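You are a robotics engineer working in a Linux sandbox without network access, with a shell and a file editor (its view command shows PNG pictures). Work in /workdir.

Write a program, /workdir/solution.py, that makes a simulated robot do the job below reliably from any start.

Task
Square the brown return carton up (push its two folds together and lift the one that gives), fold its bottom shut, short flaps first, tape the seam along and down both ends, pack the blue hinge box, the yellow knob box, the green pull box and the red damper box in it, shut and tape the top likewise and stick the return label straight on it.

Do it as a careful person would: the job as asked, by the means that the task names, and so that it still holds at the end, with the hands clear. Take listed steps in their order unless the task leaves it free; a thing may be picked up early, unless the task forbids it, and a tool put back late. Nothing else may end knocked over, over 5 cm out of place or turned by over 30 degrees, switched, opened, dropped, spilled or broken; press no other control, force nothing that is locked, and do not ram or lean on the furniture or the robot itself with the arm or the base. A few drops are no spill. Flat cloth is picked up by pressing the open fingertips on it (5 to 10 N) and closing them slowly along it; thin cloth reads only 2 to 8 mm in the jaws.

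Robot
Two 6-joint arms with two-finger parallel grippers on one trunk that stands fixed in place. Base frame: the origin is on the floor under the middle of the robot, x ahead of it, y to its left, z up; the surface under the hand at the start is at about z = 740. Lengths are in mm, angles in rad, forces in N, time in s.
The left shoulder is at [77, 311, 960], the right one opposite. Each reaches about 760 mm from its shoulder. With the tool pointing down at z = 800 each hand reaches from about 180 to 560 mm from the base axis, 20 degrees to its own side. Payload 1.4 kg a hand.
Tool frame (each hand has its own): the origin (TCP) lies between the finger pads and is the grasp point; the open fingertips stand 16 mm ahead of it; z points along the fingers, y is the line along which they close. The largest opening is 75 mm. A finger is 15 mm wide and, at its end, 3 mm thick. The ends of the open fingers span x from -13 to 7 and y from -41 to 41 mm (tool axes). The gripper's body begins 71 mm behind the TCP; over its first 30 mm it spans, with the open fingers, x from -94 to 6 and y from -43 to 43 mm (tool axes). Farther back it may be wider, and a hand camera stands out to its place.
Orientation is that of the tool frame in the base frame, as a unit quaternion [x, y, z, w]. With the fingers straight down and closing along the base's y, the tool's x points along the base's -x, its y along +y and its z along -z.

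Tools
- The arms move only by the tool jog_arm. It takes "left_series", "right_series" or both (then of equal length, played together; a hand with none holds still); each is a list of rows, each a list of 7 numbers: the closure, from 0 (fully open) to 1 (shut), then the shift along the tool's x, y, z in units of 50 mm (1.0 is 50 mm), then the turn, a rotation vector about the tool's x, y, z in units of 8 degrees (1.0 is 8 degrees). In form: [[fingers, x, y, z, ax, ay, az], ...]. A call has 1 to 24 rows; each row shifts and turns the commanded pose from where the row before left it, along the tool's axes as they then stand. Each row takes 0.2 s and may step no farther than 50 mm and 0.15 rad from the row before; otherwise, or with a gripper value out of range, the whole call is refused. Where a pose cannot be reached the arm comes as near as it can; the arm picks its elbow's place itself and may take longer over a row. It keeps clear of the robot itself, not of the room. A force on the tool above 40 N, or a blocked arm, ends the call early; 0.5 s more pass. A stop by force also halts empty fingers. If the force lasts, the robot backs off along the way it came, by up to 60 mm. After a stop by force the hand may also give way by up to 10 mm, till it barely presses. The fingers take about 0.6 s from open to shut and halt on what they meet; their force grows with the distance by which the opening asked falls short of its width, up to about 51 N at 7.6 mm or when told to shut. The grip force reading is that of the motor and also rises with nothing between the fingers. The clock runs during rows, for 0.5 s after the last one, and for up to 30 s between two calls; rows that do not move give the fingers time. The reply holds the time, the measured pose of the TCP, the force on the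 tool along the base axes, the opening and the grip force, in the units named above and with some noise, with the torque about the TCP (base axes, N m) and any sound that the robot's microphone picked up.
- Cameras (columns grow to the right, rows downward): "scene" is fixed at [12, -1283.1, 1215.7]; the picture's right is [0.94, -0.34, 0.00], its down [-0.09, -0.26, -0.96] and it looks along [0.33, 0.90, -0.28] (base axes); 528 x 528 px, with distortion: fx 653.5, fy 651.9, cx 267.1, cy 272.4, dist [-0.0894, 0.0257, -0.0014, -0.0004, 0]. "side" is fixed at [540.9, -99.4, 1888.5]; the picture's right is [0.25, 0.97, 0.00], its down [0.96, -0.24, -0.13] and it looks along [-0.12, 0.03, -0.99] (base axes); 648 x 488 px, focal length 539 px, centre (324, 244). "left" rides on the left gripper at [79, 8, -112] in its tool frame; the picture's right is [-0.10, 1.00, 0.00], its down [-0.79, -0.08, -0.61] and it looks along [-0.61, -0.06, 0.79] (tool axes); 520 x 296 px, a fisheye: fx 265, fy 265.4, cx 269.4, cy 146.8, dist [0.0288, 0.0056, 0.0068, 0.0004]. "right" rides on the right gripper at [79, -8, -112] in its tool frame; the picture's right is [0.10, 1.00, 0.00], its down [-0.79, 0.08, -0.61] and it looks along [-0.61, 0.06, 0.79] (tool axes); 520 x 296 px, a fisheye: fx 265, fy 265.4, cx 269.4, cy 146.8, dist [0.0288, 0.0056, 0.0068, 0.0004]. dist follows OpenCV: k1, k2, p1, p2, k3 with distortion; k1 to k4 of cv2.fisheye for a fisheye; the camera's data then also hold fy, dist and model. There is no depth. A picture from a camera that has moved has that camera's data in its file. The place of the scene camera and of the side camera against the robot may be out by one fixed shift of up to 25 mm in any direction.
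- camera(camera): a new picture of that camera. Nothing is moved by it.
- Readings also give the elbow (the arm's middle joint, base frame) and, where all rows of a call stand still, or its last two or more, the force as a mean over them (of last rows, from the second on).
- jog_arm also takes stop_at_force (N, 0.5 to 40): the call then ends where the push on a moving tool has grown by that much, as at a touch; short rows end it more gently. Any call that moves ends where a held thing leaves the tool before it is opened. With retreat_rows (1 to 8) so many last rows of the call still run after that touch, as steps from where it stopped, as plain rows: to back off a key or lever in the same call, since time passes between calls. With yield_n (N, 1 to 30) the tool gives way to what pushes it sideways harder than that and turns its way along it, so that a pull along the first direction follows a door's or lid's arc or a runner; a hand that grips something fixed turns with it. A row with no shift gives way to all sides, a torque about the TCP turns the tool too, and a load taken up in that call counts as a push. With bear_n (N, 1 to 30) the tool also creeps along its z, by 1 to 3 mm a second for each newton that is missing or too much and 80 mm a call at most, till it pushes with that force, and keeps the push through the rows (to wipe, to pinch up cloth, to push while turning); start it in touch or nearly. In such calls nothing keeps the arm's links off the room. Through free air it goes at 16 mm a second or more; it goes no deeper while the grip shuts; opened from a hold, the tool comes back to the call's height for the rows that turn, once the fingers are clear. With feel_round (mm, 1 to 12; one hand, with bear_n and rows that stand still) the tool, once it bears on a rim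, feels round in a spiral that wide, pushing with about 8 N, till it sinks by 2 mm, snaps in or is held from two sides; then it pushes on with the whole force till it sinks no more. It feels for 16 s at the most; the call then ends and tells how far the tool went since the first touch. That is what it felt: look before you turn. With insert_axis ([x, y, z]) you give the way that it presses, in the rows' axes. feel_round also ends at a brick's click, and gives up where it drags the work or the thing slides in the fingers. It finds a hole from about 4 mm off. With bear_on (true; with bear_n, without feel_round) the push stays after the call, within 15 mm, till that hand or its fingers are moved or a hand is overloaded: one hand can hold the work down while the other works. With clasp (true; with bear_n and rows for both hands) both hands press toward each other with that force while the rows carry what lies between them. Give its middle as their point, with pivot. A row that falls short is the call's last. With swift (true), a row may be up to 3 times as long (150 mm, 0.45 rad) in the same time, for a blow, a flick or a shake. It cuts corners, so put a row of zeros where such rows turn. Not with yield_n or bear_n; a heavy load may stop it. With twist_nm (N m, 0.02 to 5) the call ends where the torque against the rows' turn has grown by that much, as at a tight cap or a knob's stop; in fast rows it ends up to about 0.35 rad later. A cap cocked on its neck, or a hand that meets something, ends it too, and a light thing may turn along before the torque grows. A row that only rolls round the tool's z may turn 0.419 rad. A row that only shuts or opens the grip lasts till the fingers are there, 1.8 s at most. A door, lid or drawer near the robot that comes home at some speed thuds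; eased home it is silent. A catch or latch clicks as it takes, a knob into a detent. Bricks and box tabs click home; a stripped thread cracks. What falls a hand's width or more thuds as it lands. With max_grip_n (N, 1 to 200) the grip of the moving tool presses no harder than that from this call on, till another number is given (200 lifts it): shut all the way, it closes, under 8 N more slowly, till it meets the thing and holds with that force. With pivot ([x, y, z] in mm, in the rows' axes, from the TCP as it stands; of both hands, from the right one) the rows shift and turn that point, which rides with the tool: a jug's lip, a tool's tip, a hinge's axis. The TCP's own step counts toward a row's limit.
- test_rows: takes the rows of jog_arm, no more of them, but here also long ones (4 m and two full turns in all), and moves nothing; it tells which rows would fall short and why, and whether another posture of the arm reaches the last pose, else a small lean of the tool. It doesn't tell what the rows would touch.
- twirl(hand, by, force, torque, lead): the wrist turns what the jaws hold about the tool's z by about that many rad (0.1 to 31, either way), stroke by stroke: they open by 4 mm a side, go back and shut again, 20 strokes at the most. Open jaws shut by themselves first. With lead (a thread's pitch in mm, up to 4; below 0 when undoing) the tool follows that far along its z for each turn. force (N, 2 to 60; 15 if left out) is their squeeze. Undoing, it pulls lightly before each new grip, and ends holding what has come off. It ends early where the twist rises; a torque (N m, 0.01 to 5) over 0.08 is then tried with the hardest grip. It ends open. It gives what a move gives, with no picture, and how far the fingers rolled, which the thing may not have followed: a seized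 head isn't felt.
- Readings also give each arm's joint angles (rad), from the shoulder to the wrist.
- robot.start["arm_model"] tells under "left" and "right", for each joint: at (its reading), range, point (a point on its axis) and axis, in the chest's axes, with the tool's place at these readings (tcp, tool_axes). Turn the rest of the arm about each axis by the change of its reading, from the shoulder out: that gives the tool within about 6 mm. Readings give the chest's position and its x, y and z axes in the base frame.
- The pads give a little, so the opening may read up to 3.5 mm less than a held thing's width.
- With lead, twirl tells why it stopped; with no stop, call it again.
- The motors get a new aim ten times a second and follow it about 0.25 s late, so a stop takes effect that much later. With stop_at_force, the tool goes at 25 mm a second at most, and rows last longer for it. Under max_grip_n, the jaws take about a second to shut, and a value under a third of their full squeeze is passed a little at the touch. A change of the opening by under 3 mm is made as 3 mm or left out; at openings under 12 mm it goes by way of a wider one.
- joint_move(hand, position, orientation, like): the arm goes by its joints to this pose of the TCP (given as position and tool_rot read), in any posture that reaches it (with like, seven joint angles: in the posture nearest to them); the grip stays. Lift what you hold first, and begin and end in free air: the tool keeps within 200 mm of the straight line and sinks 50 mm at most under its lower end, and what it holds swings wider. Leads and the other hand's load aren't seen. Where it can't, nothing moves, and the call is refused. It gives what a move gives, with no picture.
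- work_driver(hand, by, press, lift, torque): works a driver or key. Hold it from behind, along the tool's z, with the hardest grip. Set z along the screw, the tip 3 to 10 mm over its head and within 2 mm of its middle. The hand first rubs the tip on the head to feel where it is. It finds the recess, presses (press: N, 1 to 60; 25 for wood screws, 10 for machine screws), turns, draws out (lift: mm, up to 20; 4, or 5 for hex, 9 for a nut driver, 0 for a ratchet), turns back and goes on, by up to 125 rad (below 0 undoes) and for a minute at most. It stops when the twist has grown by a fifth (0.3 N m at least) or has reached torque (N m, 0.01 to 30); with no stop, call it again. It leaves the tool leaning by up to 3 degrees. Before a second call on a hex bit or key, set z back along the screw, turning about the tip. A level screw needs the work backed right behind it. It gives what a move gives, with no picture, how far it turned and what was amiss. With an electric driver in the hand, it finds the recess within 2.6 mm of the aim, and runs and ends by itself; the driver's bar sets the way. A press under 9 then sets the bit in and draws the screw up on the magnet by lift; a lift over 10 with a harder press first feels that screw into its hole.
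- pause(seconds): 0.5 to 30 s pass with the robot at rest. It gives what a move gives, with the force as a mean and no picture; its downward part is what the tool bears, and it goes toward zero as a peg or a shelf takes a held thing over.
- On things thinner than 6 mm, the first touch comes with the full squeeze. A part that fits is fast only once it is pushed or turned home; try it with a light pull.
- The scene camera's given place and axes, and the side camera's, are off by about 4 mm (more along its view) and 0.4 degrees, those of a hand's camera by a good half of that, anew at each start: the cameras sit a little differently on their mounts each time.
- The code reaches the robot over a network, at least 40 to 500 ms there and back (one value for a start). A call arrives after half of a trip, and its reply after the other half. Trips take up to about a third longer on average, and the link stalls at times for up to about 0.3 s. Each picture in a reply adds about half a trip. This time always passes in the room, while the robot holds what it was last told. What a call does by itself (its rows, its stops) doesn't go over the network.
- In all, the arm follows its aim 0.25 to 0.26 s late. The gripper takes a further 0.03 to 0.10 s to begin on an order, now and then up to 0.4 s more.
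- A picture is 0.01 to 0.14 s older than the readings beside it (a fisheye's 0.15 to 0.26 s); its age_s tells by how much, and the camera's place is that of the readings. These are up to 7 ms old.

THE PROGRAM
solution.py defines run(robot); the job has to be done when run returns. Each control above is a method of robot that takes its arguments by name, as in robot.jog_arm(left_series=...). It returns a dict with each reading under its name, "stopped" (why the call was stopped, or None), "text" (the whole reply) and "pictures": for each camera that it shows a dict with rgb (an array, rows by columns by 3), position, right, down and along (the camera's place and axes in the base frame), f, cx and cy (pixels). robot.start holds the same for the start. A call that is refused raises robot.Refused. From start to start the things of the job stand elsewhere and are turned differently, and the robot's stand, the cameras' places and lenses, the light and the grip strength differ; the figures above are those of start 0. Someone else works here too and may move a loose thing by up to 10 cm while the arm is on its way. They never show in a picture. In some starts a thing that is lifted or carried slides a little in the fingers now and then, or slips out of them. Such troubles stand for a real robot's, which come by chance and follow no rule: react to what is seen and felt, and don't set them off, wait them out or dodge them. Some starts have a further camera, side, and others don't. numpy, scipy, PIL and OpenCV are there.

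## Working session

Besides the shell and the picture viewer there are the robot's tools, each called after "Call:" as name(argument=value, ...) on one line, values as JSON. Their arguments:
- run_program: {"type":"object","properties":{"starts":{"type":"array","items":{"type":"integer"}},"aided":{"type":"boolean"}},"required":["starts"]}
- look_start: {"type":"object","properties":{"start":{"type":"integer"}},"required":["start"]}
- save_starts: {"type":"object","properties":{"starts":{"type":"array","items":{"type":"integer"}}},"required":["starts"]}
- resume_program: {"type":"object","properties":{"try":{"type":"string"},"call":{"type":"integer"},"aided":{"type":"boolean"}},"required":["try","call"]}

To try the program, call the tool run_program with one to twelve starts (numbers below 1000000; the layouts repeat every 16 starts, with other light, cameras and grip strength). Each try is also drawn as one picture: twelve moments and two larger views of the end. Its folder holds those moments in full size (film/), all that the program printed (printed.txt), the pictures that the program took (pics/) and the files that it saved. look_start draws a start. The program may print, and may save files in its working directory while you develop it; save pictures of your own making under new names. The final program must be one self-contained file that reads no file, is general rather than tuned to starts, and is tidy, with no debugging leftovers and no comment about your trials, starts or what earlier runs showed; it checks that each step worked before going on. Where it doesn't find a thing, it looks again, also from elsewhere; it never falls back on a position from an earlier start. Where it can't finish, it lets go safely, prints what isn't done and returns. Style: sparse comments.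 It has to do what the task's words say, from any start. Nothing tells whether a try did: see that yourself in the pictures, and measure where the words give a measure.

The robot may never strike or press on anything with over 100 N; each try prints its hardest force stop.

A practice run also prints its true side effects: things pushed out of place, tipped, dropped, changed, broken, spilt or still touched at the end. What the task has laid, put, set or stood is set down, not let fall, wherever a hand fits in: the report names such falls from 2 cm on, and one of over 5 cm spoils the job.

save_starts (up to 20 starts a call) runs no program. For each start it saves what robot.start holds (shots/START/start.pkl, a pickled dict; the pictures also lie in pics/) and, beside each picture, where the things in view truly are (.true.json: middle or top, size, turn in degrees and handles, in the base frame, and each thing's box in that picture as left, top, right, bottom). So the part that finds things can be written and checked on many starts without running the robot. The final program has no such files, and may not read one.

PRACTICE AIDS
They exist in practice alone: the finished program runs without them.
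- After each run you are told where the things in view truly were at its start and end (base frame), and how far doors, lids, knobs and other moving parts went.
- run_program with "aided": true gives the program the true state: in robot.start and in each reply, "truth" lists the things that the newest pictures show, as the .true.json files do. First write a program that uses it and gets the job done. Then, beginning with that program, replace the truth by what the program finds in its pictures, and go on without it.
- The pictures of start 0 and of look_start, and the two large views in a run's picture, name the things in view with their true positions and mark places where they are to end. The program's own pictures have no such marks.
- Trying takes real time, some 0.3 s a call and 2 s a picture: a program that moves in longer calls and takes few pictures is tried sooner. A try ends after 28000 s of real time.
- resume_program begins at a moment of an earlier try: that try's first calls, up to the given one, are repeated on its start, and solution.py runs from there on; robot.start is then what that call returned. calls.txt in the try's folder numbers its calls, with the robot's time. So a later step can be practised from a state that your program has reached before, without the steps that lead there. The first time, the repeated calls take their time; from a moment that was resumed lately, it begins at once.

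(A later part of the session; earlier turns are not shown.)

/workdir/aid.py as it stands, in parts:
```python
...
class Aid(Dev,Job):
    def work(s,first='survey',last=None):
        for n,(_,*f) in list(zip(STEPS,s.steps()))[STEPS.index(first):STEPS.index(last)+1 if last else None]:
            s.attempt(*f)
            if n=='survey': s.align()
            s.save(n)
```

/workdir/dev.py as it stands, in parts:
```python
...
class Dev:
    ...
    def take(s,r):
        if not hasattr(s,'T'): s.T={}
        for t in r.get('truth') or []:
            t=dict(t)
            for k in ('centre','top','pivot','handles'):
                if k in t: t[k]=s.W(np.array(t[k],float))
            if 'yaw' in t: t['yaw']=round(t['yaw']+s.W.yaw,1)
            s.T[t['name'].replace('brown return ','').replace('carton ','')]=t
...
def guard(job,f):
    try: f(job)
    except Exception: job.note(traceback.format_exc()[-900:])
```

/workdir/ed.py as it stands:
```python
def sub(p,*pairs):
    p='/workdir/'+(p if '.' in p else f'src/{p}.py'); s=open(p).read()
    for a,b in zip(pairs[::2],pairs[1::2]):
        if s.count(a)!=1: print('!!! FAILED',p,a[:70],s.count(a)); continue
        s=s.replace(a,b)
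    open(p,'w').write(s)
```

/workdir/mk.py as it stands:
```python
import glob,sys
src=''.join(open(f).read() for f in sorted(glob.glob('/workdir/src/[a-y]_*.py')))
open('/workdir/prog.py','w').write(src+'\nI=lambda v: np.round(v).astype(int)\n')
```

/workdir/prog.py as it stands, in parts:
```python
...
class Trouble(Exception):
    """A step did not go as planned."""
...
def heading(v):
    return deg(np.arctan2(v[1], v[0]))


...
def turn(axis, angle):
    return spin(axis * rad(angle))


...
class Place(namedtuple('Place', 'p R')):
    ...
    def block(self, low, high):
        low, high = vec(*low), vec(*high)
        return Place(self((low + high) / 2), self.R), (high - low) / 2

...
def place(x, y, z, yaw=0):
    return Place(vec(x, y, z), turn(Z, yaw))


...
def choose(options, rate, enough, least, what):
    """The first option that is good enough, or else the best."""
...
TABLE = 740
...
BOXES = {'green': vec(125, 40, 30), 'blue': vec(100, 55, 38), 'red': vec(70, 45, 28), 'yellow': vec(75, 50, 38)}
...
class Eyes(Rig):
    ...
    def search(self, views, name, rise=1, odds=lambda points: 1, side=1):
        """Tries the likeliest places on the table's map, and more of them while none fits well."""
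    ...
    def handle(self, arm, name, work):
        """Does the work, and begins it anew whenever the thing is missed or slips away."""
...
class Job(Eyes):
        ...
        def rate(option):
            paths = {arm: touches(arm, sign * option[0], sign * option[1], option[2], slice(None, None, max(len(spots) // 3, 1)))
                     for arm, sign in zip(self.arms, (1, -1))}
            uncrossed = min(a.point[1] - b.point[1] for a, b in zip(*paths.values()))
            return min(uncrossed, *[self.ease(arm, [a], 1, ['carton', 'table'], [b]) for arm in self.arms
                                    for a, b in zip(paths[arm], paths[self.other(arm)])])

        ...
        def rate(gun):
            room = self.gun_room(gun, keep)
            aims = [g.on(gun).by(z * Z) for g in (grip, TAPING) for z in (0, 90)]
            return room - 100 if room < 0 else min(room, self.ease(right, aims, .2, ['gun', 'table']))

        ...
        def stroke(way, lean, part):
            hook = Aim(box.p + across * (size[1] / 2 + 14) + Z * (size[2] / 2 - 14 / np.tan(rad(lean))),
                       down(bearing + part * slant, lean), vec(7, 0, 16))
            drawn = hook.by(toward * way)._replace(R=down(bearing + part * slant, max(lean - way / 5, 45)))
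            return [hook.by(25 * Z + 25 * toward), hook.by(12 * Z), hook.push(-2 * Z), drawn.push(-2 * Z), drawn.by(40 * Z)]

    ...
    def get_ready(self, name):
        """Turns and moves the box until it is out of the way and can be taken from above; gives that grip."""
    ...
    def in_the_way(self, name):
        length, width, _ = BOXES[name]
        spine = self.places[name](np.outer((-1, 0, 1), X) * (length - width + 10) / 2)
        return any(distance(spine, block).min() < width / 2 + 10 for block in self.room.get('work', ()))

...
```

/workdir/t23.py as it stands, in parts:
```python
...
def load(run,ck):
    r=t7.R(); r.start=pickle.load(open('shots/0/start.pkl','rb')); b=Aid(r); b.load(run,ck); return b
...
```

```bash
cd /workdir && cat aid.py dev.py sol_aid.py mm lg | cut -c1-220; cat solution.py
```

```text
from dev import *
STEPS='survey parked square stood short long taped cleared tipped open green blue red yellow short2 long2 taped2 freed gun label rest'.split()
class Aid(Dev,Job):
    def work(s,first='survey',last=None):
        for n,(_,*f) in list(zip(STEPS,s.steps()))[STEPS.index(first):STEPS.index(last)+1 if last else None]:
            s.attempt(*f)
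            if n=='survey': s.align()
            s.save(n)
"""Development harness: logging, checkpoints, truth."""
import sys,pickle,os,glob,time,traceback
sys.path.insert(0,'/workdir')
import prog
from prog import *
np.set_printoptions(precision=1,suppress=True,linewidth=200)
I=lambda v: np.round(v).astype(int)
CAL={12:[-1.1,.14,.6,.95,-1.82,.4, .1,-.1,1.1,1.2,1.3,-4.8]}
STD=[h+'_'+k for h in ('left','right') for k in ('position','tool_rot','wrist_force','torque','opening','gripper_force','joint angles','elbow')]+['stopped','clock','chest position','chest axes','text','pictures','truth',
NAME={'carton':'carton','gun':'red tape gun','feeder':'label feeder','label':'return label','blue':'blue hinge box','yellow':'yellow knob box','green':'green pull box','red':'red damper box'}
def shell_truth(T,h,lying):
    m=(T['carton']['centre']+T['back wall']['centre'])/2; yaw=wrap(T['carton']['yaw']+90,180); c=place(*m[:2],0,yaw)
    if lying: c=Place(c(-(76-(h-101))/2,0,0),c.R)
    end='bottom' if h==LEGS else 'top'; A=[]
    for side in (FAR,LEFT,NEAR,RIGHT):
        dirn=c.R@turn(Z,side)@X
        if lying: A.append(0); continue
        k=max((k for k in T if k.endswith(end+' flap')),key=lambda k:(T[k]['centre']-m)@dirn); A.append(T[k]['now'])
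    o=c.local(T['back wall']['centre'])-c.local(T['carton']['centre']); o=o*np.sign(o[2 if lying else 0])
    return np.r_[c.p[:2],yaw,deg(np.arcsin(np.clip(o[1]/153.5,-1,1))),A]
class Dev:
    n=0; W=place(0,0,0);  quiet=False; clock=0; keep=False
    def say(s,*a):
        with open('log.txt','a') as f: print(*a,file=f)
    def note(s,*a): s.say(f'[{s.n} {s.clock:.0f}s]',*a)
    def call(s,control,**args):
        r=super().call(control,**args); s.n+=1; s.clock=r.get('clock',s.clock); s.take(r)
        if control=='camera' and s.keep:
            c=dict(r['pictures'][args['camera']]); c.update(cam=args['camera'],n=s.n,truth=r.get('truth'))
            pickle.dump(c,open(f'shot_{s.n:04d}_{c["cam"]}.pkl','wb'))
        extra=[f'{k[:70]}: {str(v)[:110]}' for k,v in r.items() if k not in STD and not any(w in k for w in ('allow a turn','taken','mean force','stops so far','stopped in')) and control!='camera']
        if extra or r.get('stopped'): s.note(r.get('stopped') or '',*extra)
        if r.get('stopped') and 'held thing' not in r['stopped'] or 'thud' in str(r.get('heard')):
            for a in s.arms: a.name in str(r.get("stopped")) and s.note("  at",a.name[0],I(deg(a.q)),'p',I(a.pose.p),'told',I(a.told.p),'sent',I(a.sent.p),'F',I(a.force),'o',round(a.opening))
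            if s.T: s.tell()
        return r
    def take(s,r):
        if not hasattr(s,'T'): s.T={}
        for t in r.get('truth') or []:
            t=dict(t)
            for k in ('centre','top','pivot','handles'):
                if k in t: t[k]=s.W(np.array(t[k],float))
            if 'yaw' in t: t['yaw']=round(t['yaw']+s.W.yaw,1)
            s.T[t['name'].replace('brown return ','').replace('carton ','')]=t
    def st(s,tag,*arms):
        for a in arms: s.note(tag,a.name[0],I(a.pose(a.aim.at)),'miss',I(s.miss(a)),I(deg(rotvec(a.aim.R@a.pose.R.T))),'F',I(a.force),'o',round(a.opening))
    def tell(s,*names,cam='scene',tag=''):
        if not s.T: return
        if cam: s.keep=True; s.call('camera',camera=cam); s.keep=False
        c=s.T['carton']; o=f"{tag} carton {I(c['centre'])} yaw {c['yaw']:.0f} tilt {c['tilt']} |"
        for n,t in sorted(s.T.items()):
            if 'now' in t and n!='back wall' and abs(t['now'])>.9: o+=' '+''.join(w[0] for w in n.split()[:2])+' %.0f'%t['now']
        for n in names:
            n=next((k for k in s.T if k.startswith(n+' ') and k.endswith('box')),n)
            if n in s.T: o+=f" | {n} {I(s.T[n]['centre'])} {s.T[n].get('yaw')} {s.T[n].get('tilt')}"
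        s.note(o)
    def save(s,name):
        s.wait(.5); d={k:v for k,v in s.__dict__.items() if k not in ('robot','put_back')}
        pickle.dump(d,open(f'ck_{name}.pkl','wb')); s.note('CHECKPOINT',name)
    def load(s,run,name):
        s.__dict__.update(pickle.load(open(glob.glob(f'/workdir/runs/{run}*/ck_{name}.pkl')[0],'rb')))
        if 'flaps' in s.__dict__ and 'shorts' not in s.__dict__: s.longs,s.shorts=s.flaps[::2],s.flaps[1::2]
    def align(s):
        if not s.T: return
        ns=['carton',*BOXES]; A=np.array([s.places[n].p[:2] for n in ns]); B=np.array([s.T[NAME[n]]['centre'][:2] for n in ns])
        k=norm(A-B,axis=1)<30; A,B=A[k],B[k]
        a,b=A-A.mean(0),B-B.mean(0); th=deg(np.arctan2(np.sum(b[:,0]*a[:,1]-b[:,1]*a[:,0]),np.sum(a*b)))
        s.W=Place(np.r_[A.mean(0),0]-turn(Z,th)@np.r_[B.mean(0),0],turn(Z,th)); T=list(s.T.values()); s.take(dict(truth=T))
        s.note('survey',I(s.W.p),round(th,1),*[f'{n} {s.err(n,s.places[n])} q{q*100:.0f}' for n,q in zip(LOOKS,s.qualities)])
    def err(s,n,spot):
        t=s.T.get(NAME[n])
        return I(np.r_[(spot.p-t['centre'])[:2],wrap(spot.yaw-t['yaw'],180 if n in BOXES else 360)]) if t else ''
    def report(s,name,views,spot,q):
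        s.note('found',name,I(np.r_[spot.p[:2],spot.yaw]),'err',s.err(name.split()[0],spot),f'q{q*100:.0f}'); s.dump(name,views)
    def report_shell(s,views,x,q,h,lying,shorts,longs):
        s.note('shell',I(x),'err',I(x-shell_truth(s.T,h,lying)) if 'back wall' in s.T else '',f'q{q*100:.0f}')
        s.dump('lying' if lying else 'rim',views,height=h,short=shorts[0],long=longs[0],shorts=shorts,longs=longs,x=x,q=q)
    def report_label(s,views,x,q):
        s.note('label',I(x),'err',s.err('label',place(x[0],x[1],0,x[2])),f'q{q*100:.0f}'); s.dump('label',views,x=x)
    def dump(s,name,views,**k):
        for v in views: v.__dict__.pop('tone',None)
        pickle.dump(dict(views=views,T=s.T,room=s.room,places=s.places,table=s.table,carton=getattr(s,'carton',None),**k),open(f'views_{s.n:04d}_{name.replace(" ","_")}.pkl','wb'))
def guard(job,f):
    try: f(job)
    except Exception: job.note(traceback.format_exc()[-900:])
import sys; sys.path.insert(0,'/workdir')
from aid import *
def main(b): b.take(b.robot.start); b.work()
def run(robot): guard(Aid(robot),main)
#!/bin/bash
# mm first last layouts...
export OMP_NUM_THREADS=1 OPENBLAS_NUM_THREADS=1; a=$1; b=$2; shift 2; cd /workdir
echo $@ | tr ' ' '\n' | xargs -P2 -I{} sh -c "timeout 280 python3 mock.py $a $b {} > v/m{} 2>&1"; for l in $@; do cat v/m$l; done | sed 's/  */ /g; s/\[ /[/g'
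#!/usr/bin/env python3
# lg run from to [grep]
import sys,re,glob
for d in sorted(glob.glob(f'/workdir/runs/{sys.argv[1]}*')):
    L=open(d+'/log.txt').read().split('\n'); a,b=sys.argv[2:4]; g=sys.argv[4] if len(sys.argv)>4 else '.'
    i=next((i for i,l in enumerate(L) if l.endswith('CHECKPOINT '+a)),-1 if a=='-' else None)
    if i is None: continue
    j=next((j for j,l in enumerate(L) if j>i and l.endswith('CHECKPOINT '+b)),len(L)); print('==',d.split('/')[-1])
    for l in L[i+1:j]:
        if l and not l.startswith(' ') and re.search(g,l): print(re.sub(r'\[ ','[',re.sub(r' +',' ',re.sub(r'^\[(\d+) \d+s\]',r'\1',l)))[:150])
import sys; sys.path.insert(0,'/workdir')
from aid import *
def main(b):
    b.take(b.robot.start); b.keep=True
    b.note('L',b.left.told.p,b.left.force,'R',b.right.told.p,b.right.force)
    for c in ('left','right'): b.call('camera',camera=c)
    b.tell()
    b.note({k:(I(v['centre']),v.get('now'),v.get('tilt'),v.get('yaw')) for k,v in b.T.items() if 'flap' in k or 'wall' in k})
def run(robot): guard(Aid(robot),main)
```

```bash
cd /workdir && nproc && time ./mm parked rest 0 1 2 3 | cut -c1-200 | tail -40; grep -n CHECKPOINT runs/107_start68/log.txt | tail -5; grep -n CHECKPOINT runs/107_start71/log.txt | head -4; grep -n CHECKPOINT runs/107_start62/log.txt
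```

```text
2
layout 0
layout 1
 TROUBLE no room or reach to draw the yellow box nearer ['attempt', '<lambda>', 'make_room']
layout 2
layout 3
173:[918 1519s] CHECKPOINT short2
189:[984 1617s] CHECKPOINT long2
235:[1145 1837s] CHECKPOINT taped2
242:[1175 1889s] CHECKPOINT freed
246:[1204 1929s] CHECKPOINT gun
2:[113 204s] CHECKPOINT survey
7:[140 251s] CHECKPOINT parked
61:[712 1498s] CHECKPOINT square
64:[740 1568s] CHECKPOINT stood
2:[113 192s] CHECKPOINT survey
7:[141 236s] CHECKPOINT parked
16:[202 374s] CHECKPOINT square
19:[230 439s] CHECKPOINT stood
26:[261 520s] CHECKPOINT short
42:[327 629s] CHECKPOINT long
real	0m17.122s
user	0m26.340s
sys	0m0.217s
```

```bash
cd /workdir && cat mock.py | cut -c1-260; ./mm parked rest 1 4 5 6 7 8 9 10 11 12 13 14 15 | cut -c1-200 | tail -40
```

```text
"""Kinematic stand-in: runs the job on believed places, reports reach and collision trouble."""
from aid import *
import inspect,t7
class Mock(Aid):
    t=0; verbose=1
    def __init__(s,lay):
        r=t7.R(); r.start=pickle.load(open('shots/0/start.pkl','rb')); super().__init__(r); s.bad=[]
        fs=[f for f in sorted(glob.glob('runs/*/ck_survey.pkl')) if int(f.split('start')[1].split('/')[0])%16==lay]; f=f'v/ck{lay}.pkl'
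        if not fs and not os.path.exists(f):
            arms,V,T,s0=pickle.load(open(f'runs/077_start{lay+16}/survey.pkl','rb'))
            for v in V: v.past_arms=v.free
            s.arms=s.left,s.right=arms; s.room['unseen']=[]; s.take_stock(V); pickle.dump({k:v for k,v in s.__dict__.items() if k!='robot'},open(f,'wb'))
        s.__dict__.update(pickle.load(open(fs[-1] if fs else f,'rb'))); s.T={}
    def note(s,*a):
        if s.verbose>1 or a[0] in os.environ.get('N','').split(','): print('  ',*a)
    def st(s,*a,**k): pass
    tell=save=dump=look=st
    def check_stayed(s,n,*a): return s.places[n]
    def hub(s): return np.ones(3,bool)
    def seize_gun(s,*g): s.right.opening=22; return super().seize_gun(*g)
    def call(s,c,**a): s.t+=a.get('seconds',.3); return {}
    def flag(s,m):
        fr=[f for f in inspect.stack() if f.function not in ('flag','play','move','go','follow','grip','settle','roll','press','travel','route','rest')][0]
        m=f'{fr.function}:{fr.lineno} {m}'
        if m not in s.bad[-3:]: s.bad.append(m); s.verbose and print('  ',m)
    def play(s,paths,**o):
        n=max(map(len,paths.values())); s.t+=.2*n+.8*(n//24+1); worst={}
        for i in range(n):
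            for arm,p in paths.items():
                a=arm.aim=p[min(i,len(p)-1)]; arm.aim_q=q=arm.joints(a); arm.told_q=q-arm.error(q); arm.told=Place(*arm.chain(arm.told_q,True)[:2]); arm.sent=arm.told
            for arm in paths:
                q=arm.aim_q; names=[k for k,b in s.room.items() for _ in b]+['shoulder','other']; g=s.gaps(arm,q); g[FINGER_ENDS]+=8
                if len(arm.balls): g[-len(arm.balls):,names.index('table')]+=40
                vals={'reach':(arm.leeway(q)-1,I(deg(q)))}
                for k in set(names)-{'carton','work',*([s.busy] if hasattr(s,'busy') else [])}: c=g[:,[n_==k for n_ in names]]; vals[k]=(c.min()-{'robot':4,'other':15}.get(k,0),c.min(1).argmin())
                for k,v in vals.items():
                    if v[0]<worst.get((arm.name,k),(-.5,))[0]: worst[arm.name,k]=v
        if worst: s.flag(' '.join(f'{a[0]}/{k} {v[0]:.0f} {v[1]}' for (a,k),v in worst.items()))
    def route(s,arm,goal,skip):
        names=[k for k,b in s.room.items() if k not in skip for _ in b]+['shoulder','other']
        g=s.gaps(arm,np.array([arm.q,goal]),skip=skip)
        for e in (0,1):
            for j,k in enumerate(names):
                if g[e,:,j].min()<0: s.flag(f'travel {arm.name} {("starts","ends")[e]} in {k} {g[e,:,j].min():.0f} ball {g[e,:,j].argmin()}')
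        return super().route(arm,goal,skip)
    def find(s,n,*arms): s.busy=n; s.rest(*arms); return s.places[n]
    lift_wall=lambda s,f,A,force: s.go(s.right,*[s.lifter(f,a,force=force) for a in A],step=8)
    def find_carton(s,st,*o):
        s.rest(*s.arms); s.shear=0; s.stance=st; s.longs,s.shorts=vec(*[st.longs[0]]*2),vec(*[st.shorts[0]]*2); s.views=[]
        s.carton_lies(s.carton,st.height) if st.lying else s.carton_stands(s.carton,st.height,FLAP*cos(min(st.longs[0],st.shorts[0]))+4)
    def tape_shown(s,h): return 1
    box_inside=lambda s,*a: True
    def attempt(s,f,d=None): f()
    def pin_flat(s,*f):
        with suppress(Miss): super().pin_flat(*f)
    def find_label(s,v,spot,droop=0): return spot
    def pinch_flap(s,*a):
        r=super().pinch_flap(*a); r[0].opening=3; return r
    def take_box(s,n,*a): s.left.opening=BOXES[n][1]; return super().take_box(n,*a)
    def rake(s,n,b):
        super().rake(n,b); s.enter(n,Place(s.left.aim.point*(1,1,0)+b.p*Z-40*unit((b.p-s.left.base)*(1,1,0)),b.R))
if __name__=='__main__':
    for lay in map(int,sys.argv[3:]):
        print('layout',lay); m=Mock(lay); m.verbose=int(os.environ.get('V',1))
        try: m.work(sys.argv[1],sys.argv[2])
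        except Trouble as e: print('   TROUBLE',e,[f.name for f in traceback.extract_tb(sys.exc_info()[2])][2:5])
layout 1
 TROUBLE no room or reach to draw the yellow box nearer ['attempt', '<lambda>', 'make_room']
layout 4
layout 5
layout 6
layout 7
layout 8
layout 9
layout 10
layout 11
layout 12
layout 13
layout 14
layout 15
```

```bash
cd /workdir && ./lg 107_start65 taped cleared | head -50; N=rake,yellow,green,blue,red python3 mock.py parked cleared 1 2>&1 | tail -20
```

```text
== 107_start65
496 found blue [501 347 65] err [0 -1 1] q82
496 blue [501 347 759] 65 (array([0, 0, -100]), True)
508 found green [522 516 133] err [2 1 0] q71
508 green [522 516 755] 133 (array([0, 0, -100]), True)
520 found red [685 190 133] err [2 0 0] q83
520 red [685 190 754] 133 (array([51, -54, -67]), False)
523 found red hover [685 186 133] err [2 -4 0] q85
526 over l [677 196 774] miss [1 -3 0] [0 0 0] F [-3 0 0] o 69
527 down l [685 186 752] miss [1 0 -3] [0 0 0] F [-5 1 1] o 69
528 box l [687 187 753] miss [-1 0 -4] [0 0 0] F [-2 0 1] o 44
545 found red [418 272 -4] err [1 1 1] q83
545 red [418 272 754] -4 (array([0, 0, -100]), True)
557 found yellow [749 418 97] err [1 2 0] q68
557 yellow [749 418 759] 97 None
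557 rake 100 [89 15 -44]
574 found yellow [652 400 98] err [1 0 -2] q71
574 yellow [652 400 759] 98 None
574 rake 70 [70 9 -71]
590 found yellow [582 389 99] err [1 0 0] q71
590 yellow [582 389 759] 99 (array([16, -15, -98]), False)
593 found yellow hover [581 388 98] err [1 -1 0] q87
595 over l [577 401 787] miss [1 -1 0] [0 0 0] F [-1 0 1] o 75
596 down l [583 401 771] miss [-3 -3 -13] [-1 1 0] F [-2 1 3] o 75
597 box l [581 400 761] miss [-1 -2 -3] [0 0 0] F [-1 0 2] o 51
614 found yellow [460 448 20] err [2 2 1] q72
614 yellow [460 448 759] 20 (array([0, 0, -100]), True)
layout 1
   blue [501 349 759] 64 (array([   0,    0, -100]), True)
   green [520 514 755] 132 (array([   0,    0, -100]), True)
   red [681 190 754] 135 (array([ 46, -45, -77]), False)
   red [419 269 754] 175 (array([   0,    0, -100]), True)
   yellow [704 410 759] 98 None
   rake 100 [ 81  12 -57]
   yellow [605 394 759] 98 None
   rake 40 [ 70  10 -71]
   yellow [564 386 759] 98 None
   TROUBLE no room or reach to draw the yellow box nearer ['attempt', '<lambda>', 'make_room']
```

```bash
cd /workdir && grep -H "yellow \[\|rake\|survey \[" runs/*start49/log.txt runs/*start33/log.txt runs/*start65/log.txt | cut -c1-260 | grep -v "carton \[" | head -40; grep -H "survey \[" runs/*start65/log.txt | cut -c1-300
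```

```text
runs/104_start49/log.txt:[620 1062s] found yellow [747 418  99] err [0 0 1] q64
runs/104_start49/log.txt:[620 1062s] yellow [747 418 759] 99 None
runs/104_start49/log.txt:[620 1062s] rake 100 [ 86  13 -50]
runs/104_start49/log.txt:[637 1088s] found yellow [651 402  98] err [ 1  1 -1] q62
runs/104_start49/log.txt:[637 1088s] yellow [651 402 759] 98 None
runs/104_start49/log.txt:[637 1088s] rake 70 [ 70   9 -71]
runs/104_start49/log.txt:[654 1112s] found yellow [579 389  96] err [-1  0 -1] q56
runs/104_start49/log.txt:[654 1112s] yellow [579 389 759] 96 (array([ 17, -33, -93]), False)
runs/104_start49/log.txt:[679 1151s] found yellow [441 437  21] err [ 0 -1  1] q67
runs/104_start49/log.txt:[679 1151s] yellow [441 437 759] 21 (array([   0,    0, -100]), True)
runs/104_start49/log.txt:[936 1579s] found yellow [442 438  20] err [ 2  0 -1] q64
runs/104_start49/log.txt:[936 1579s] yellow [442 438 759] 20 (array([   0,    0, -100]), True)
runs/088_start33/log.txt:[580 966s] found yellow [748 417  96] err [ 0 -1 -1] q66
runs/088_start33/log.txt:[580 966s] yellow [748 417 759] 96 None
runs/088_start33/log.txt:[580 966s] rake 100 [ 86   9 -50]
runs/088_start33/log.txt:[597 992s] found yellow [653 403  95] err [1 0 0] q69
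runs/088_start33/log.txt:[597 992s] yellow [653 403 759] 95 None
runs/088_start33/log.txt:[597 992s] rake 70 [ 70   6 -71]
runs/088_start33/log.txt:[614 1018s] found yellow [587 392  94] err [ 0  0 -1] q68
runs/088_start33/log.txt:[614 1018s] yellow [587 392 759] 94 (array([ 14,   1, -99]), False)
runs/088_start33/log.txt:[639 1055s] found yellow [438 436  20] err [1 0 1] q73
runs/088_start33/log.txt:[639 1055s] yellow [438 436 759] 20 (array([   0,    0, -100]), True)
runs/088_start33/log.txt:[900 1492s] found yellow [437 437  19] err [0 0 0] q70
runs/088_start33/log.txt:[900 1492s] yellow [437 437 759] 19 (array([   0,    0, -100]), True)
runs/107_start65/log.txt:[557 962s] found yellow [749 418  97] err [1 2 0] q68
runs/107_start65/log.txt:[557 962s] yellow [749 418 759] 97 None
runs/107_start65/log.txt:[557 962s] rake 100 [ 89  15 -44]
runs/107_start65/log.txt:[574 987s] found yellow [652 400  98] err [ 1  0 -2] q71
runs/107_start65/log.txt:[574 987s] yellow [652 400 759] 98 None
runs/107_start65/log.txt:[574 987s] rake 70 [ 70   9 -71]
runs/107_start65/log.txt:[590 1012s] found yellow [582 389  99] err [1 0 0] q71
runs/107_start65/log.txt:[590 1012s] yellow [582 389 759] 99 (array([ 16, -15, -98]), False)
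runs/107_start65/log.txt:[614 1049s] found yellow [460 448  20] err [2 2 1] q72
runs/107_start65/log.txt:[614 1049s] yellow [460 448 759] 20 (array([   0,    0, -100]), True)
runs/107_start65/log.txt:[877 1495s] found yellow [460 446  19] err [2 0 0] q77
runs/107_start65/log.txt:[877 1495s] yellow [460 446 759] 19 (array([   0,    0, -100]), True)
runs/107_start65/log.txt:[112 152s] survey [0 1 0] 0.2 gun [1 1 0] q82 carton [0 0 0] q59 feeder [1 2 0] q70 green [ 0 -1  0] q63 blue [0 1 0] q85 red [0 0 1] q68 yellow [-44  -7   1] q43
```

```bash
cd /workdir && python3 - <<'E'
from ed import sub
sub('j_pack','''        aims = stroke(*choose(product((100, 70, 40), (45, 50, 55, 60, 64), (1, .5, 0)), rate, 3, -6, f'to draw the {name} box nearer'))
''','''        option = choose(product((100, 70, 40), (45, 50, 55, 60, 64), (1, .5, 0)), rate, 3, -np.inf, f'to draw the {name} box nearer')
        if rate(option) < -6:
            return self.clear_lane(name)
        aims = stroke(*option)
''','''    def put_in(self, name, held, slot):''','''    def clear_lane(self, name):
        """Moves the other boxes out from between this one and the shoulder."""
        box, before = self.places[name], self.room.get('work', [])
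        if len(before) > 1:
            raise Trouble(f'the {name} box is hemmed in')
        lane = place(*box.p[:2], TABLE, heading(box.p - self.left.base)).block((-130, -70, 0), (50, 70, 1))
        self.room['work'] = [*before, lane]
        try:
            for other in set(BOXES) - self.packed - {name}:
                if self.in_the_way(other):
                    self.handle(self.left, other, lambda: self.get_ready(other))
        finally:
            self.room['work'] = before

    def put_in(self, name, held, slot):''')
E
python3 mk.py; N=rake,yellow,green,blue,red python3 mock.py parked rest 1 2>&1 | tail -24
cat > solution.py <<'E'
import sys; sys.path.insert(0,'/workdir')
from aid import *
def main(b): b.load('107_start68','gun'); b.take(b.robot.start); b.work('label','rest')
def run(robot): guard(Aid(robot),main)
E
```

```text
layout 1
   blue [501 349 759] 64 (array([   0,    0, -100]), True)
   green [520 514 755] 132 (array([   0,    0, -100]), True)
   red [681 190 754] 135 (array([ 46, -45, -77]), False)
   red [419 269 754] 175 (array([   0,    0, -100]), True)
   yellow [704 410 759] 98 None
   rake 100 [ 81  12 -57]
   yellow [605 394 759] 98 None
   rake 40 [ 70  10 -71]
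   yellow [564 386 759] 98 None
   green [520 514 755] 132 (array([   0,    0, -100]), True)
   green [441 520 755] 30 (array([   0,    0, -100]), True)
   blue [501 349 759] 64 (array([   0,    0, -100]), True)
   blue [397 583 759] 40 (array([   0,    0, -100]), True)
   yellow [231 453 759] 98 (array([   0,    0, -100]), True)
   green [441 520 755] 30 (array([   0,    0, -100]), True)
   blue [397 583 759] 40 (array([   0,    0, -100]), True)
   red [419 269 754] 175 (array([   0,    0, -100]), True)
   yellow [231 453 759] 98 (array([   0,    0, -100]), True)
```

Call:
resume_program(try="107_start68", call=1204, aided=true)

```text
start 68: the program ran to its end; ended at 2071 s after 78 calls; force stops 0; side effects: none; picture: runs/109_start68/film.png
truly, at the start (base frame, mm): blue hinge box middle [480.0, 389.0, 759.0], turned -168.0 degrees; brown return carton inside top [334.0, 209.0, 818.0], turned -94.0 degrees; yellow knob box middle [427.0, 554.0, 759.0], turned 103.0 degrees; green pull box middle [358.0, 419.0, 755.0], turned -71.0 degrees; red damper box middle [560.0, 535.0, 754.0], turned -128.0 degrees; return label middle [431.0, -327.0, 815.0], turned -81.0 degrees; brown return carton back bottom flap middle [280.0, 62.0, 751.0], turned to 0.0 degrees (shut 90.0, open 0.0); brown return carton right bottom flap middle [281.0, 27.0, 744.0], turned to -0.0 degrees (shut 90.0, open 0.0); brown return carton back wall middle [369.0, 56.0, 751.0], turned to 178.0 degrees (shut 90.0, open 0.0); brown return carton right wall middle [366.0, 21.0, 744.0], turned to 2.0 degrees (shut 90.0, open 0.0); brown return carton front bottom flap middle [290.0, 212.0, 742.0], turned to 0.0 degrees (shut 90.0, open 0.0); brown return carton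 back top flap middle [457.0, 51.0, 751.0], turned to 0.0 degrees (shut 90.0, open 0.0); brown return carton right top flap middle [451.0, 16.0, 744.0], turned to -0.0 degrees (shut 90.0, open 0.0); brown return carton left bottom flap middle [296.0, 247.0, 748.0], turned to 0.0 degrees (shut 90.0, open 0.0); brown return carton left wall middle [381.0, 241.0, 748.0], turned to 2.0 degrees (shut 90.0, open 0.0); brown return carton front top flap middle [467.0, 200.0, 742.0], turned to 0.0 degrees (shut 90.0, open 0.0)
truly, at the end (base frame, mm): brown return carton middle [517.0, 118.0, 792.0], turned -89.0 degrees; blue hinge box middle [468.0, 133.0, 766.0], turned 90.0 degrees; brown return carton inside top [441.0, 118.0, 748.0], turned -89.0 degrees; yellow knob box middle [471.0, 133.0, 804.0], turned -89.0 degrees; green pull box middle [408.0, 128.0, 762.0], turned 90.0 degrees; red damper box middle [408.0, 133.0, 791.0], turned 91.0 degrees; return label middle [409.0, 116.0, 845.0], turned 0.0 degrees; label feeder middle [457.0, -323.0, 777.0], turned -81.0 degrees; brown return carton left wall middle [439.0, 231.0, 792.0], turned to 90.8 degrees (shut 90.0, open 0.0); brown return carton left top flap middle [439.0, 193.0, 839.0], turned to 89.9 degrees (shut 90.0, open 0.0); brown return carton back top flap middle [402.0, 120.0, 843.0], turned to 90.2 degrees (shut 90.0, open 0.0); brown return carton left bottom flap middle [439.0, 193.0, 745.0], turned to 89.7 degrees (shut 90.0, open 0.0); brown return carton back wall middle [364.0, 119.0, 792.0], turned to 89.2 degrees (shut 90.0, open 0.0); brown return carton front top flap middle [479.0, 118.0, 843.0], turned to 90.2 degrees (shut 90.0, open 0.0); brown return carton back bottom flap middle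 [402.0, 120.0, 742.0], turned to 90.0 degrees (shut 90.0, open 0.0)
truly, parts that move: brown return carton back bottom flap turns from 90 (shut) to 0 (open) degrees: 0 at the start, -8 to 90.6 on the way, 90 at the end; brown return carton right bottom flap turns from 90 (shut) to 0 (open) degrees: -0 at the start, -0 to 153.6 on the way, 89.7 at the end; brown return carton back wall turns from 90 (shut) to 0 (open) degrees: 178 at the start, 46.6 to 178 on the way, 89.2 at the end; brown return carton right wall turns from 90 (shut) to 0 (open) degrees: 2 at the start, 2 to 133.5 on the way, 90.8 at the end; brown return carton front bottom flap turns from 90 (shut) to 0 (open) degrees: 0 at the start, -1.1 to 90.6 on the way, 90 at the end; brown return carton back top flap turns from 90 (shut) to 0 (open) degrees: 0 at the start, -0.7 to 90.3 on the way, 90.2 at the end; brown return carton right top flap turns from 90 (shut) to 0 (open) degrees: -0 at the start, -1.5 to 154.6 on the way, 93.9 at the end; brown return carton left bottom flap turns from 90 (shut) to 0 (open) degrees: 0 at the start, 0 to 153.5 on the way, 89.7 at the end
```

```bash
cd /workdir && ./lg 107_start60 open yellow | head -50
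```

```text
== 107_start60
682 off [7. -13.1 -3.8]
695 found green [399 427 20] err [3 1 0] q66
695 green [399 427 755] 20 (array([0, 0, -100]), True)
698 found green hover [398 429 20] err [1 2 0] q92
701 over l [397 428 779] miss [1 1 1] [0 0 0] F [2 1 -1] o 64
702 down l [398 428 752] miss [0 0 -2] [0 0 0] F [-1 1 1] o 64
703 box l [397 427 750] miss [0 1 0] [0 0 0] F [0 0 1] o 39
713 in l [388 30 767] miss [1 -2 -4] [0 1 0] F [-2 1 1] o 39
714 carton [495 25 792] yaw -87 tilt 90 | bb 90 fb 90 ft 1 lb 93 lt -2 lw 89 rb 93 rt -2 rw 89 | green pull box [385 28 767] 93.0 5
718 inside green 604
720 carton [493 25 792] yaw -87 tilt 90 | bb 90 fb 90 ft 1 lb 91 lt -2 lw 89 rb 93 rt -1 rw 89 | green pull box [383 28 764] 93.0 1
739 shell [419 21 3 0 3 0 1 1] err [2 1 0 0 2 2 1 3] q81
740 CHECKPOINT green
740 off [5.7 -10.2 -3.5]
753 found blue [447 318 4] err [3 0 -1] q84
753 blue [447 318 759] 4 (array([0, 0, -100]), True)
756 found blue hover [446 319 4] err [2 1 -1] q95
759 over l [444 318 787] miss [2 1 1] [0 0 0] F [0 1 -1] o 75
760 down l [445 318 760] miss [0 1 -2] [0 0 0] F [0 0 0] o 75
761 box l [445 318 760] miss [1 1 -2] [0 0 0] F [0 0 2] o 54
771 in l [445 36 771] miss [2 -1 -4] [0 0 0] F [-2 0 2] o 54
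772 carton [493 25 792] yaw -87 tilt 90 | bb 90 fb 90 ft 1 lb 91 lt -2 lw 89 rb 93 rt -1 rw 89 | blue hinge box [442 34 771] -86.0 7
776 inside blue 764
778 carton [493 25 792] yaw -87 tilt 90 | bb 90 fb 90 ft 1 lb 90 lt -1 lw 89 rb 93 rt -1 rw 89 | blue hinge box [443 35 767] -86.0 0
797 shell [418 21 3 1 2 2 2 -1] err [2 1 0 0 1 3 2 0] q77
798 CHECKPOINT blue
798 off [5.2 -9.7 -3.6]
811 found red [559 271 105] err [1 -1 0] q79
811 red [559 271 754] 105 (array([0, 0, -100]), True)
815 found red hover [558 272 105] err [0 0 0] q97
817 over l [558 272 779] miss [0 0 0] [0 0 0] F [0 0 0] o 69
818 down l [562 271 753] miss [-4 1 -4] [0 1 0] F [1 0 1] o 69
819 box l [560 271 750] miss [-2 1 -1] [0 0 0] F [2 1 3] o 44
829 in l [386 33 795] miss [1 -1 -3] [0 0 0] F [0 0 2] o 44
830 carton [493 25 792] yaw -87 tilt 90 | bb 90 bt -2 fb 90 ft 1 lb 90 lt -1 lw 89 rb 93 rt -1 rw 89 | red damper box [382 33 793] 94.0 4
834 inside red 651
836 carton [487 25 792] yaw -87 tilt 90 | bb 90 bt -2 fb 90 ft 1 lb 90 lt -1 lw 89 rb 93 rt -1 rw 89 | red damper box [378 33 791] 94.0 0
855 shell [412 21 3 1 2 2 0 -1] err [1 2 0 0 1 3 1 0] q81
856 CHECKPOINT red
856 off [-1.3 -8.7 -4.1]
869 found yellow [543 434 135] err [2 -1 0] q64
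869 yellow [543 434 759] 135 (array([0, 0, -100]), True)
872 found yellow hover [542 437 135] err [0 2 0] q92
875 over l [540 437 787] miss [2 0 1] [0 0 0] F [0 0 -1] o 75
876 down l [542 439 760] miss [-1 -2 -2] [0 0 0] F [1 0 1] o 75
877 box l [542 439 758] miss [0 -2 0] [0 0 0] F [1 0 2] o 49
887 in l [438 36 811] miss [2 -1 -6] [0 0 0] F [0 0 2] o 49
888 carton [487 25 792] yaw -87 tilt 90 | bb 90 bt -2 fb 90 ft 1 lb 90 lt -1 lw 89 rb 90 rt -1 rw 89 | yellow knob box [434 36 808] -87.0 6
892 inside yellow 1452
```

```bash
cd /workdir && cat > t29.py <<'E'
import re,glob,sys,numpy as np
D={}
for f in sorted(sum([glob.glob(f'runs/{r}*/log.txt') for r in sys.argv[1:]],[])):
    seen={}
    for l in open(f):
        m=re.search(r'carton \[\s*(-?\d+)\s+(-?\d+)\s+(-?\d+)\] yaw (-?\d+) tilt (\d+).*\| (\w+) \w+ box \[\s*(-?\d+)\s+(-?\d+)\s+(-?\d+)\] (\S+) (\d+)',l)
        if m:
            c=np.array(m.groups()[:2],float); yaw=np.radians(float(m[4])+90); ex=np.array([np.cos(yaw),np.sin(yaw)]); ey=np.array([-ex[1],ex[0]])
            b=np.array([m[7],m[8]],float); mid=c-76.75*ex
            seen.setdefault(m[6],[]).append((round((b-mid)@ex),round((b-mid)@ey),int(m[9]),int(m[11]),round(c@ex),round((float(m[10])-float(m[4])+90)%180-90)))
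    print(f.split('/')[1],*[f'{n[0]} x{v[-2][0]}>{v[-1][0]} y{v[-1][1]} z{v[-2][2]-v[-1][2]} t{v[-1][3]} a{v[-1][5]} c{v[-1][4]-v[-2][4]} |' for n,v in seen.items() if len(v)>1])
E
python3 t29.py 104 107
```

```text
104_start48 g x-33>-34 y10 z3 t1 a0 c-2 | b x26>25 y12 z5 t0 a0 c0 | r x-34>-33 y18 z2 t0 a0 c-1 | y x26>27 y15 z4 t0 a-1 c0 |
104_start49 g x-25>-28 y5 z8 t0 a0 c-2 | b x29>28 y9 z4 t0 a0 c3 | r x-31>-30 y7 z3 t0 a0 c-2 | y x29>29 y7 z4 t0 a0 c0 |
104_start50
104_start51 g x-25>-28 y9 z4 t0 a1 c0 | b x31>29 y14 z9 t3 a-1 c4 | r x-29>-30 y12 z5 t0 a0 c0 | y x34>33 y12 z7 t3 a0 c3 |
104_start52 g x-30>-31 y13 z3 t0 a-1 c0 | b x32>29 y16 z4 t3 a0 c3 | r x-28>-29 y18 z4 t0 a1 c0 | y x30>31 y15 z5 t3 a0 c1 |
104_start53 g x-25>-31 y7 z6 t0 a2 c-2 | b x29>27 y15 z4 t0 a0 c3 | r x-30>-31 y16 z2 t0 a0 c-1 | y x30>30 y14 z3 t0 a0 c1 |
104_start54 g x-27>-29 y4 z8 t0 a0 c0 | b x31>28 y10 z4 t0 a0 c4 | r x-31>-31 y10 z4 t0 a0 c-1 | y x30>30 y10 z4 t0 a0 c1 |
104_start55 g x-18>-25 y1 z8 t0 a6 c-2 | b x31>28 y16 z4 t3 a-1 c4 | r x-32>-33 y17 z2 t0 a0 c-2 | y x26>27 y16 z3 t3 a1 c0 |
104_start56 g x-29>-30 y10 z3 t1 a0 c0 | b x30>28 y14 z3 t0 a-1 c4 | r x-25>-28 y13 z4 t0 a0 c1 | y x32>33 y11 z5 t0 a-1 c0 |
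104_start57 g x-29>-30 y8 z3 t0 a0 c0 | b x32>28 y15 z6 t0 a-1 c4 | r x-27>-26 y17 z6 t0 a-1 c-1 | y x29>30 y14 z4 t0 a1 c1 |
104_start58 g x-27>-28 y14 z5 t0 a0 c0 | b x30>28 y20 z4 t3 a0 c3 | y x28>29 y14 z3 t3 a0 c0 |
104_start59 g x-27>-28 y9 z6 t1 a-1 c0 | b x30>27 y16 z4 t3 a0 c4 | r x-26>-27 y16 z5 t0 a-1 c0 | y x30>30 y11 z4 t3 a-1 c0 |
107_start60 g x-33>-33 y9 z3 t1 a0 c-2 | b x26>27 y13 z4 t0 a1 c0 | r x-34>-32 y14 z2 t0 a1 c-6 | y x24>25 y13 z4 t0 a0 c0 |
107_start61 g x-32>-32 y5 z4 t0 a0 c-2 | b x30>28 y13 z7 t0 a0 c2 | r x-30>-31 y11 z5 t0 a-1 c-1 | y x30>31 y11 z4 t0 a-1 c0 |
107_start62
107_start63 g x-30>-30 y14 z4 t1 a0 c0 | b x28>28 y12 z4 t0 a-1 c2 | r x-31>-30 y13 z7 t0 a0 c-2 | y x28>29 y14 z3 t0 a1 c0 |
107_start64 g x-28>-28 y5 z6 t0 a0 c-1 | b x28>29 y11 z4 t0 a-1 c1 | r x-30>-31 y10 z4 t0 a0 c0 | y x30>32 y10 z5 t0 a0 c0 |
107_start65 g x-34>-35 y13 z4 t1 a0 c-2 | b x28>27 y20 z5 t3 a0 c1 | r x-33>-34 y14 z3 t0 a1 c-2 | y x26>27 y19 z2 t3 a0 c0 |
107_start66 g x-29>-30 y8 z3 t1 a0 c-1 | b x26>27 y12 z4 t0 a0 c0 | r x-33>-32 y14 z3 t0 a0 c-3 | y x23>24 y14 z4 t0 a-1 c0 |
107_start67 g x-33>-33 y9 z2 t0 a1 c-1 | b x22>24 y10 z4 t0 a-5 c-2 | r x-34>-33 y18 z3 t0 a1 c-3 | y x30>30 y17 z6 t0 a1 c1 |
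107_start68 g x-26>-28 y11 z3 t1 a0 c0 | b x29>28 y15 z4 t0 a1 c3 | r x-31>-32 y17 z3 t0 a0 c-3 | y x30>30 y16 z3 t0 a0 c1 |
107_start69 g x-28>-29 y12 z5 t0 a-1 c-1 | b x28>27 y15 z3 t0 a-1 c2 | r x-27>-28 y18 z4 t0 a1 c0 | y x32>31 y17 z3 t0 a0 c1 |
107_start70 g x-26>-28 y9 z5 t0 a-1 c0 | b x31>29 y15 z4 t3 a0 c4 | r x-28>-28 y13 z4 t0 a0 c0 | y x31>32 y14 z8 t3 a0 c0 |
107_start71 g x-24>-29 y9 z7 t0 a2 c-1 | b x30>28 y16 z8 t3 a0 c4 | r x-26>-26 y16 z3 t0 a-1 c0 | y x31>31 y19 z3 t3 a0 c0 |
```

```bash
cd /workdir && python3 - <<'E'
from ed import sub
sub('h_job',"""SLOTS = {'green': (-31, 12, 7), 'blue': (29, 12, 7), 'red': (-31, 12, 37), 'yellow': (29, 12, 45)}
""","""# Where each box goes in the carton, and by what angle the hand leans in to clear the wall there.
SLOTS = {'blue': (33, 12, 9, 10), 'yellow': (34, 12, 47, 10), 'green': (-31, 12, 7, -6), 'red': (-31, 12, 37, -6)}
""")
sub('j_pack',"turn(Y, -6 * np.sign(slot[0]))","turn(Y, -slot[3])")
sub('m_work',"partial(self.pack, name)) for name in BOXES]","partial(self.pack, name)) for name in SLOTS]")
E
sed -i 's/open green blue red yellow short2/open blue yellow green red short2/' aid.py
python3 mk.py; ./mm parked rest 0 2 3 4 5 6 7 8 9 10 11 12 13 14 15 | cut -c1-200 | grep -v "^layout" | sort | uniq -c | head -20; grep "CHECKPOINT open" runs/107*/log.txt
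```

```text
runs/107_start60/log.txt:[682 1140s] CHECKPOINT open
runs/107_start61/log.txt:[630 1137s] CHECKPOINT open
runs/107_start63/log.txt:[634 1056s] CHECKPOINT open
runs/107_start64/log.txt:[782 1345s] CHECKPOINT open
runs/107_start65/log.txt:[689 1210s] CHECKPOINT open
runs/107_start66/log.txt:[777 1288s] CHECKPOINT open
runs/107_start67/log.txt:[688 1170s] CHECKPOINT open
runs/107_start68/log.txt:[631 1073s] CHECKPOINT open
runs/107_start69/log.txt:[639 1073s] CHECKPOINT open
runs/107_start70/log.txt:[674 1231s] CHECKPOINT open
runs/107_start71/log.txt:[1120 2268s] CHECKPOINT open
```

```bash
cd /workdir && cat > solution.py <<'E'
import sys; sys.path.insert(0,'/workdir')
from aid import *
def main(b): b.load('107_start68','open'); b.take(b.robot.start); b.work('blue','short2')
def run(robot): guard(Aid(robot),main)
E
```

```text
(no output)
```

Call:
resume_program(try="107_start68", call=631, aided=true)

```text
start 68: the program ran to its end; ended at 1525 s after 292 calls; force stops 0; side effects: none; picture: runs/110_start68/film.png
truly, at the start (base frame, mm): blue hinge box middle [480.0, 389.0, 759.0], turned -168.0 degrees; brown return carton inside top [334.0, 209.0, 818.0], turned -94.0 degrees; yellow knob box middle [427.0, 554.0, 759.0], turned 103.0 degrees; green pull box middle [358.0, 419.0, 755.0], turned -71.0 degrees; red damper box middle [560.0, 535.0, 754.0], turned -128.0 degrees; return label middle [431.0, -327.0, 815.0], turned -81.0 degrees; brown return carton back bottom flap middle [280.0, 62.0, 751.0], turned to 0.0 degrees (shut 90.0, open 0.0); brown return carton right bottom flap middle [281.0, 27.0, 744.0], turned to -0.0 degrees (shut 90.0, open 0.0); brown return carton back wall middle [369.0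, 56.0, 751.0], turned to 178.0 degrees (shut 90.0, open 0.0); brown return carton right wall middle [366.0, 21.0, 744.0], turned to 2.0 degrees (shut 90.0, open 0.0); brown return carton front bottom flap middle [290.0, 212.0, 742.0], turned to 0.0 degrees (shut 90.0, open 0.0); brown return carton back top flap middle [457.0, 51.0, 751.0], turned to 0.0 degrees (shut 90.0, open 0.0); brown return carton right top flap middle [451.0, 16.0, 744.0], turned to -0.0 degrees (shut 90.0, open 0.0); brown return carton left bottom flap middle [296.0, 247.0, 748.0], turned to 0.0 degrees (shut 90.0, open 0.0); brown return carton left wall middle [381.0, 241.0, 748.0], turned to 2.0 degrees (shut 90.0, open 0.0); brown return carton front top flap middle [467.0, 200.0, 742.0], turned to 0.0 degrees (shut 90.0, open 0.0)
truly, at the end (base frame, mm): brown return carton middle [520.0, -59.0, 792.0], turned -83.0 degrees; blue hinge box middle [476.0, -49.0, 765.0], turned 96.0 degrees; yellow knob box middle [489.0, -49.0, 803.0], turned -84.0 degrees; green pull box middle [409.0, -60.0, 762.0], turned 97.0 degrees; red damper box middle [409.0, -54.0, 791.0], turned 97.0 degrees; return label middle [431.0, -327.0, 815.0], turned -81.0 degrees; brown return carton back top flap middle [366.0, -74.0, 881.0], turned to -0.9 degrees (shut 90.0, open 0.0); brown return carton left top flap middle [433.0, 12.0, 858.0], turned to 60.0 degrees (shut 90.0, open 0.0); brown return carton back wall middle [367.0, -74.0, 792.0], turned to 88.8 degrees (shut 90.0, open 0.0); brown return carton left wall middle [429.0, 45.0, 792.0], turned to 91.2 degrees (shut 90.0, open 0.0); brown return carton right top flap middle [453.0, -139.0, 837.0], turned to 93.8 degrees (shut 90.0, open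 0.0); brown return carton front top flap middle [520.0, -58.0, 881.0], turned to -0.8 degrees (shut 90.0, open 0.0); brown return carton back bottom flap middle [405.0, -69.0, 742.0], turned to 90.1 degrees (shut 90.0, open 0.0); brown return carton left bottom flap middle [433.0, 7.0, 746.0], turned to 89.8 degrees (shut 90.0, open 0.0); brown return carton right wall middle [457.0, -177.0, 792.0], turned to 91.2 degrees (shut 90.0, open 0.0); brown return carton front bottom flap middle [482.0, -63.0, 742.0], turned to 90.1 degrees (shut 90.0, open 0.0)
truly, parts that move: brown return carton back bottom flap turns from 90 (shut) to 0 (open) degrees: 0 at the start, -8 to 90.6 on the way, 90.1 at the end; brown return carton right bottom flap turns from 90 (shut) to 0 (open) degrees: -0 at the start, -0 to 153.6 on the way, 89.8 at the end; brown return carton back wall turns from 90 (shut) to 0 (open) degrees: 178 at the start, 46.6 to 178 on the way, 88.8 at the end; brown return carton right wall turns from 90 (shut) to 0 (open) degrees: 2 at the start, 2 to 133.5 on the way, 91.2 at the end; brown return carton front bottom flap turns from 90 (shut) to 0 (open) degrees: 0 at the start, -1.1 to 90.6 on the way, 90.1 at the end; brown return carton back top flap turns from 90 (shut) to 0 (open) degrees: 0 at the start, -0.9 to 4 on the way, -0.9 at the end; brown return carton right top flap turns from 90 (shut) to 0 (open) degrees: -0 at the start, -1.4 to 154.4 on the way, 93.8 at the end; brown return carton left bottom flap turns from 90 (shut) to 0 (open) degrees: 0 at the start, 0 to 153.5 on the way, 89.8 at the end
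```

```bash
cd /workdir; python3 t29.py 110; ./lg 110 - x 'inside|MISS|TROUBLE|box \[|in l|AGAIN|shell|heard' | cut -c1-170; grep "box \[" runs/110*/log.txt | sed 's/.*|//'
```

```text
110_start68 b x31>33 y15 z6 t3 a0 c0 | y x34>34 y16 z6 t3 a1 c1 | g x-32>-33 y11 z6 t0 a1 c0 | r x-32>-32 y18 z3 t0 a0 c-2 |
== 110_start68
662 in l [445 50 772] miss [1 -2 -3] [0 0 0] F [-1 -2 1] o 54
663 carton [490 39 793] yaw -83 tilt 90 | bb 90 bt 1 fb 90 ft 1 lb 91 lt -4 lw 91 rb 92 rt 1 rw 91 | blue hinge box [443 50 772] 97.2 10
667 inside blue 713
669 carton [490 42 792] yaw -83 tilt 90 | bb 90 bt 1 fb 90 lb 90 lt -1 lw 91 rb 92 rt 1 rw 91 | blue hinge box [445 52 766] 97.2 3
688 shell [416 33 8 -2 5 0 1 5] err [2 -1 0 -1 5 1 0 3] q80
720 in l [446 52 812] miss [2 -2 -5] [0 0 0] F [0 0 3] o 50
721 carton [490 42 792] yaw -83 tilt 90 | bb 90 bt 1 fb 90 lb 90 lt -1 lw 91 rb 92 rt 1 rw 91 | yellow knob box [446 53 810] -82.8 10
725 inside yellow 1189
727 carton [491 42 792] yaw -83 tilt 90 | bb 90 bt 1 fb 90 lb 90 lt -1 lw 91 rb 92 rt 1 rw 91 | yellow knob box [447 53 804] -81.8 3
746 shell [416 34 8 -1 2 1 1 2] err [1 0 0 0 3 2 -1 0] q78
778 in l [380 40 767] miss [3 2 -4] [0 0 0] F [-2 0 2] o 39
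779 carton [491 42 792] yaw -83 tilt 90 | bb 90 bt 1 fb 90 lb 90 lt -2 lw 91 rb 91 rt 1 rw 91 | green pull box [382 40 768] 97.2 6
783 inside green 379
785 carton [491 42 792] yaw -83 tilt 90 | bb 90 fb 90 lb 90 lt -1 lw 91 rb 90 rt -1 rw 91 | green pull box [381 40 762] 98.2 0
804 shell [416 35 7 -1 2 0 1 1] err [1 1 0 0 3 1 0 2] q77
836 in l [381 45 792] miss [2 -3 0] [-1 0 0] F [0 0 4] o 44
837 carton [491 42 792] yaw -83 tilt 90 | bb 90 fb 90 lb 90 lt -1 lw 91 rb 90 rt -1 rw 91 | red damper box [381 46 794] 97.2 6
841 inside red 599
843 carton [489 41 792] yaw -83 tilt 90 | bb 90 fb 90 lb 90 lt -1 lw 91 rb 90 rt -1 rw 91 | red damper box [379 46 791] 97.2 0
862 shell [415 34 7 -1 2 0 -1 0] err [2 1 0 0 3 2 0 1] q84
892 shell [434 -64 7 -1 1 0 -1 0] err [1 0 0 1 2 1 0 1] q77
922 shell [434 -64 7 0 3 91 -1 97] err [0 1 0 1 4 31 -1 4] q76
 blue hinge box [443  50 772] 97.2 10
 blue hinge box [445  52 766] 97.2 3
 yellow knob box [446  53 810] -82.8 10
 yellow knob box [447  53 804] -81.8 3
 green pull box [382  40 768] 97.2 6
 green pull box [381  40 762] 98.2 0
 red damper box [381  46 794] 97.2 6
 red damper box [379  46 791] 97.2 0
```

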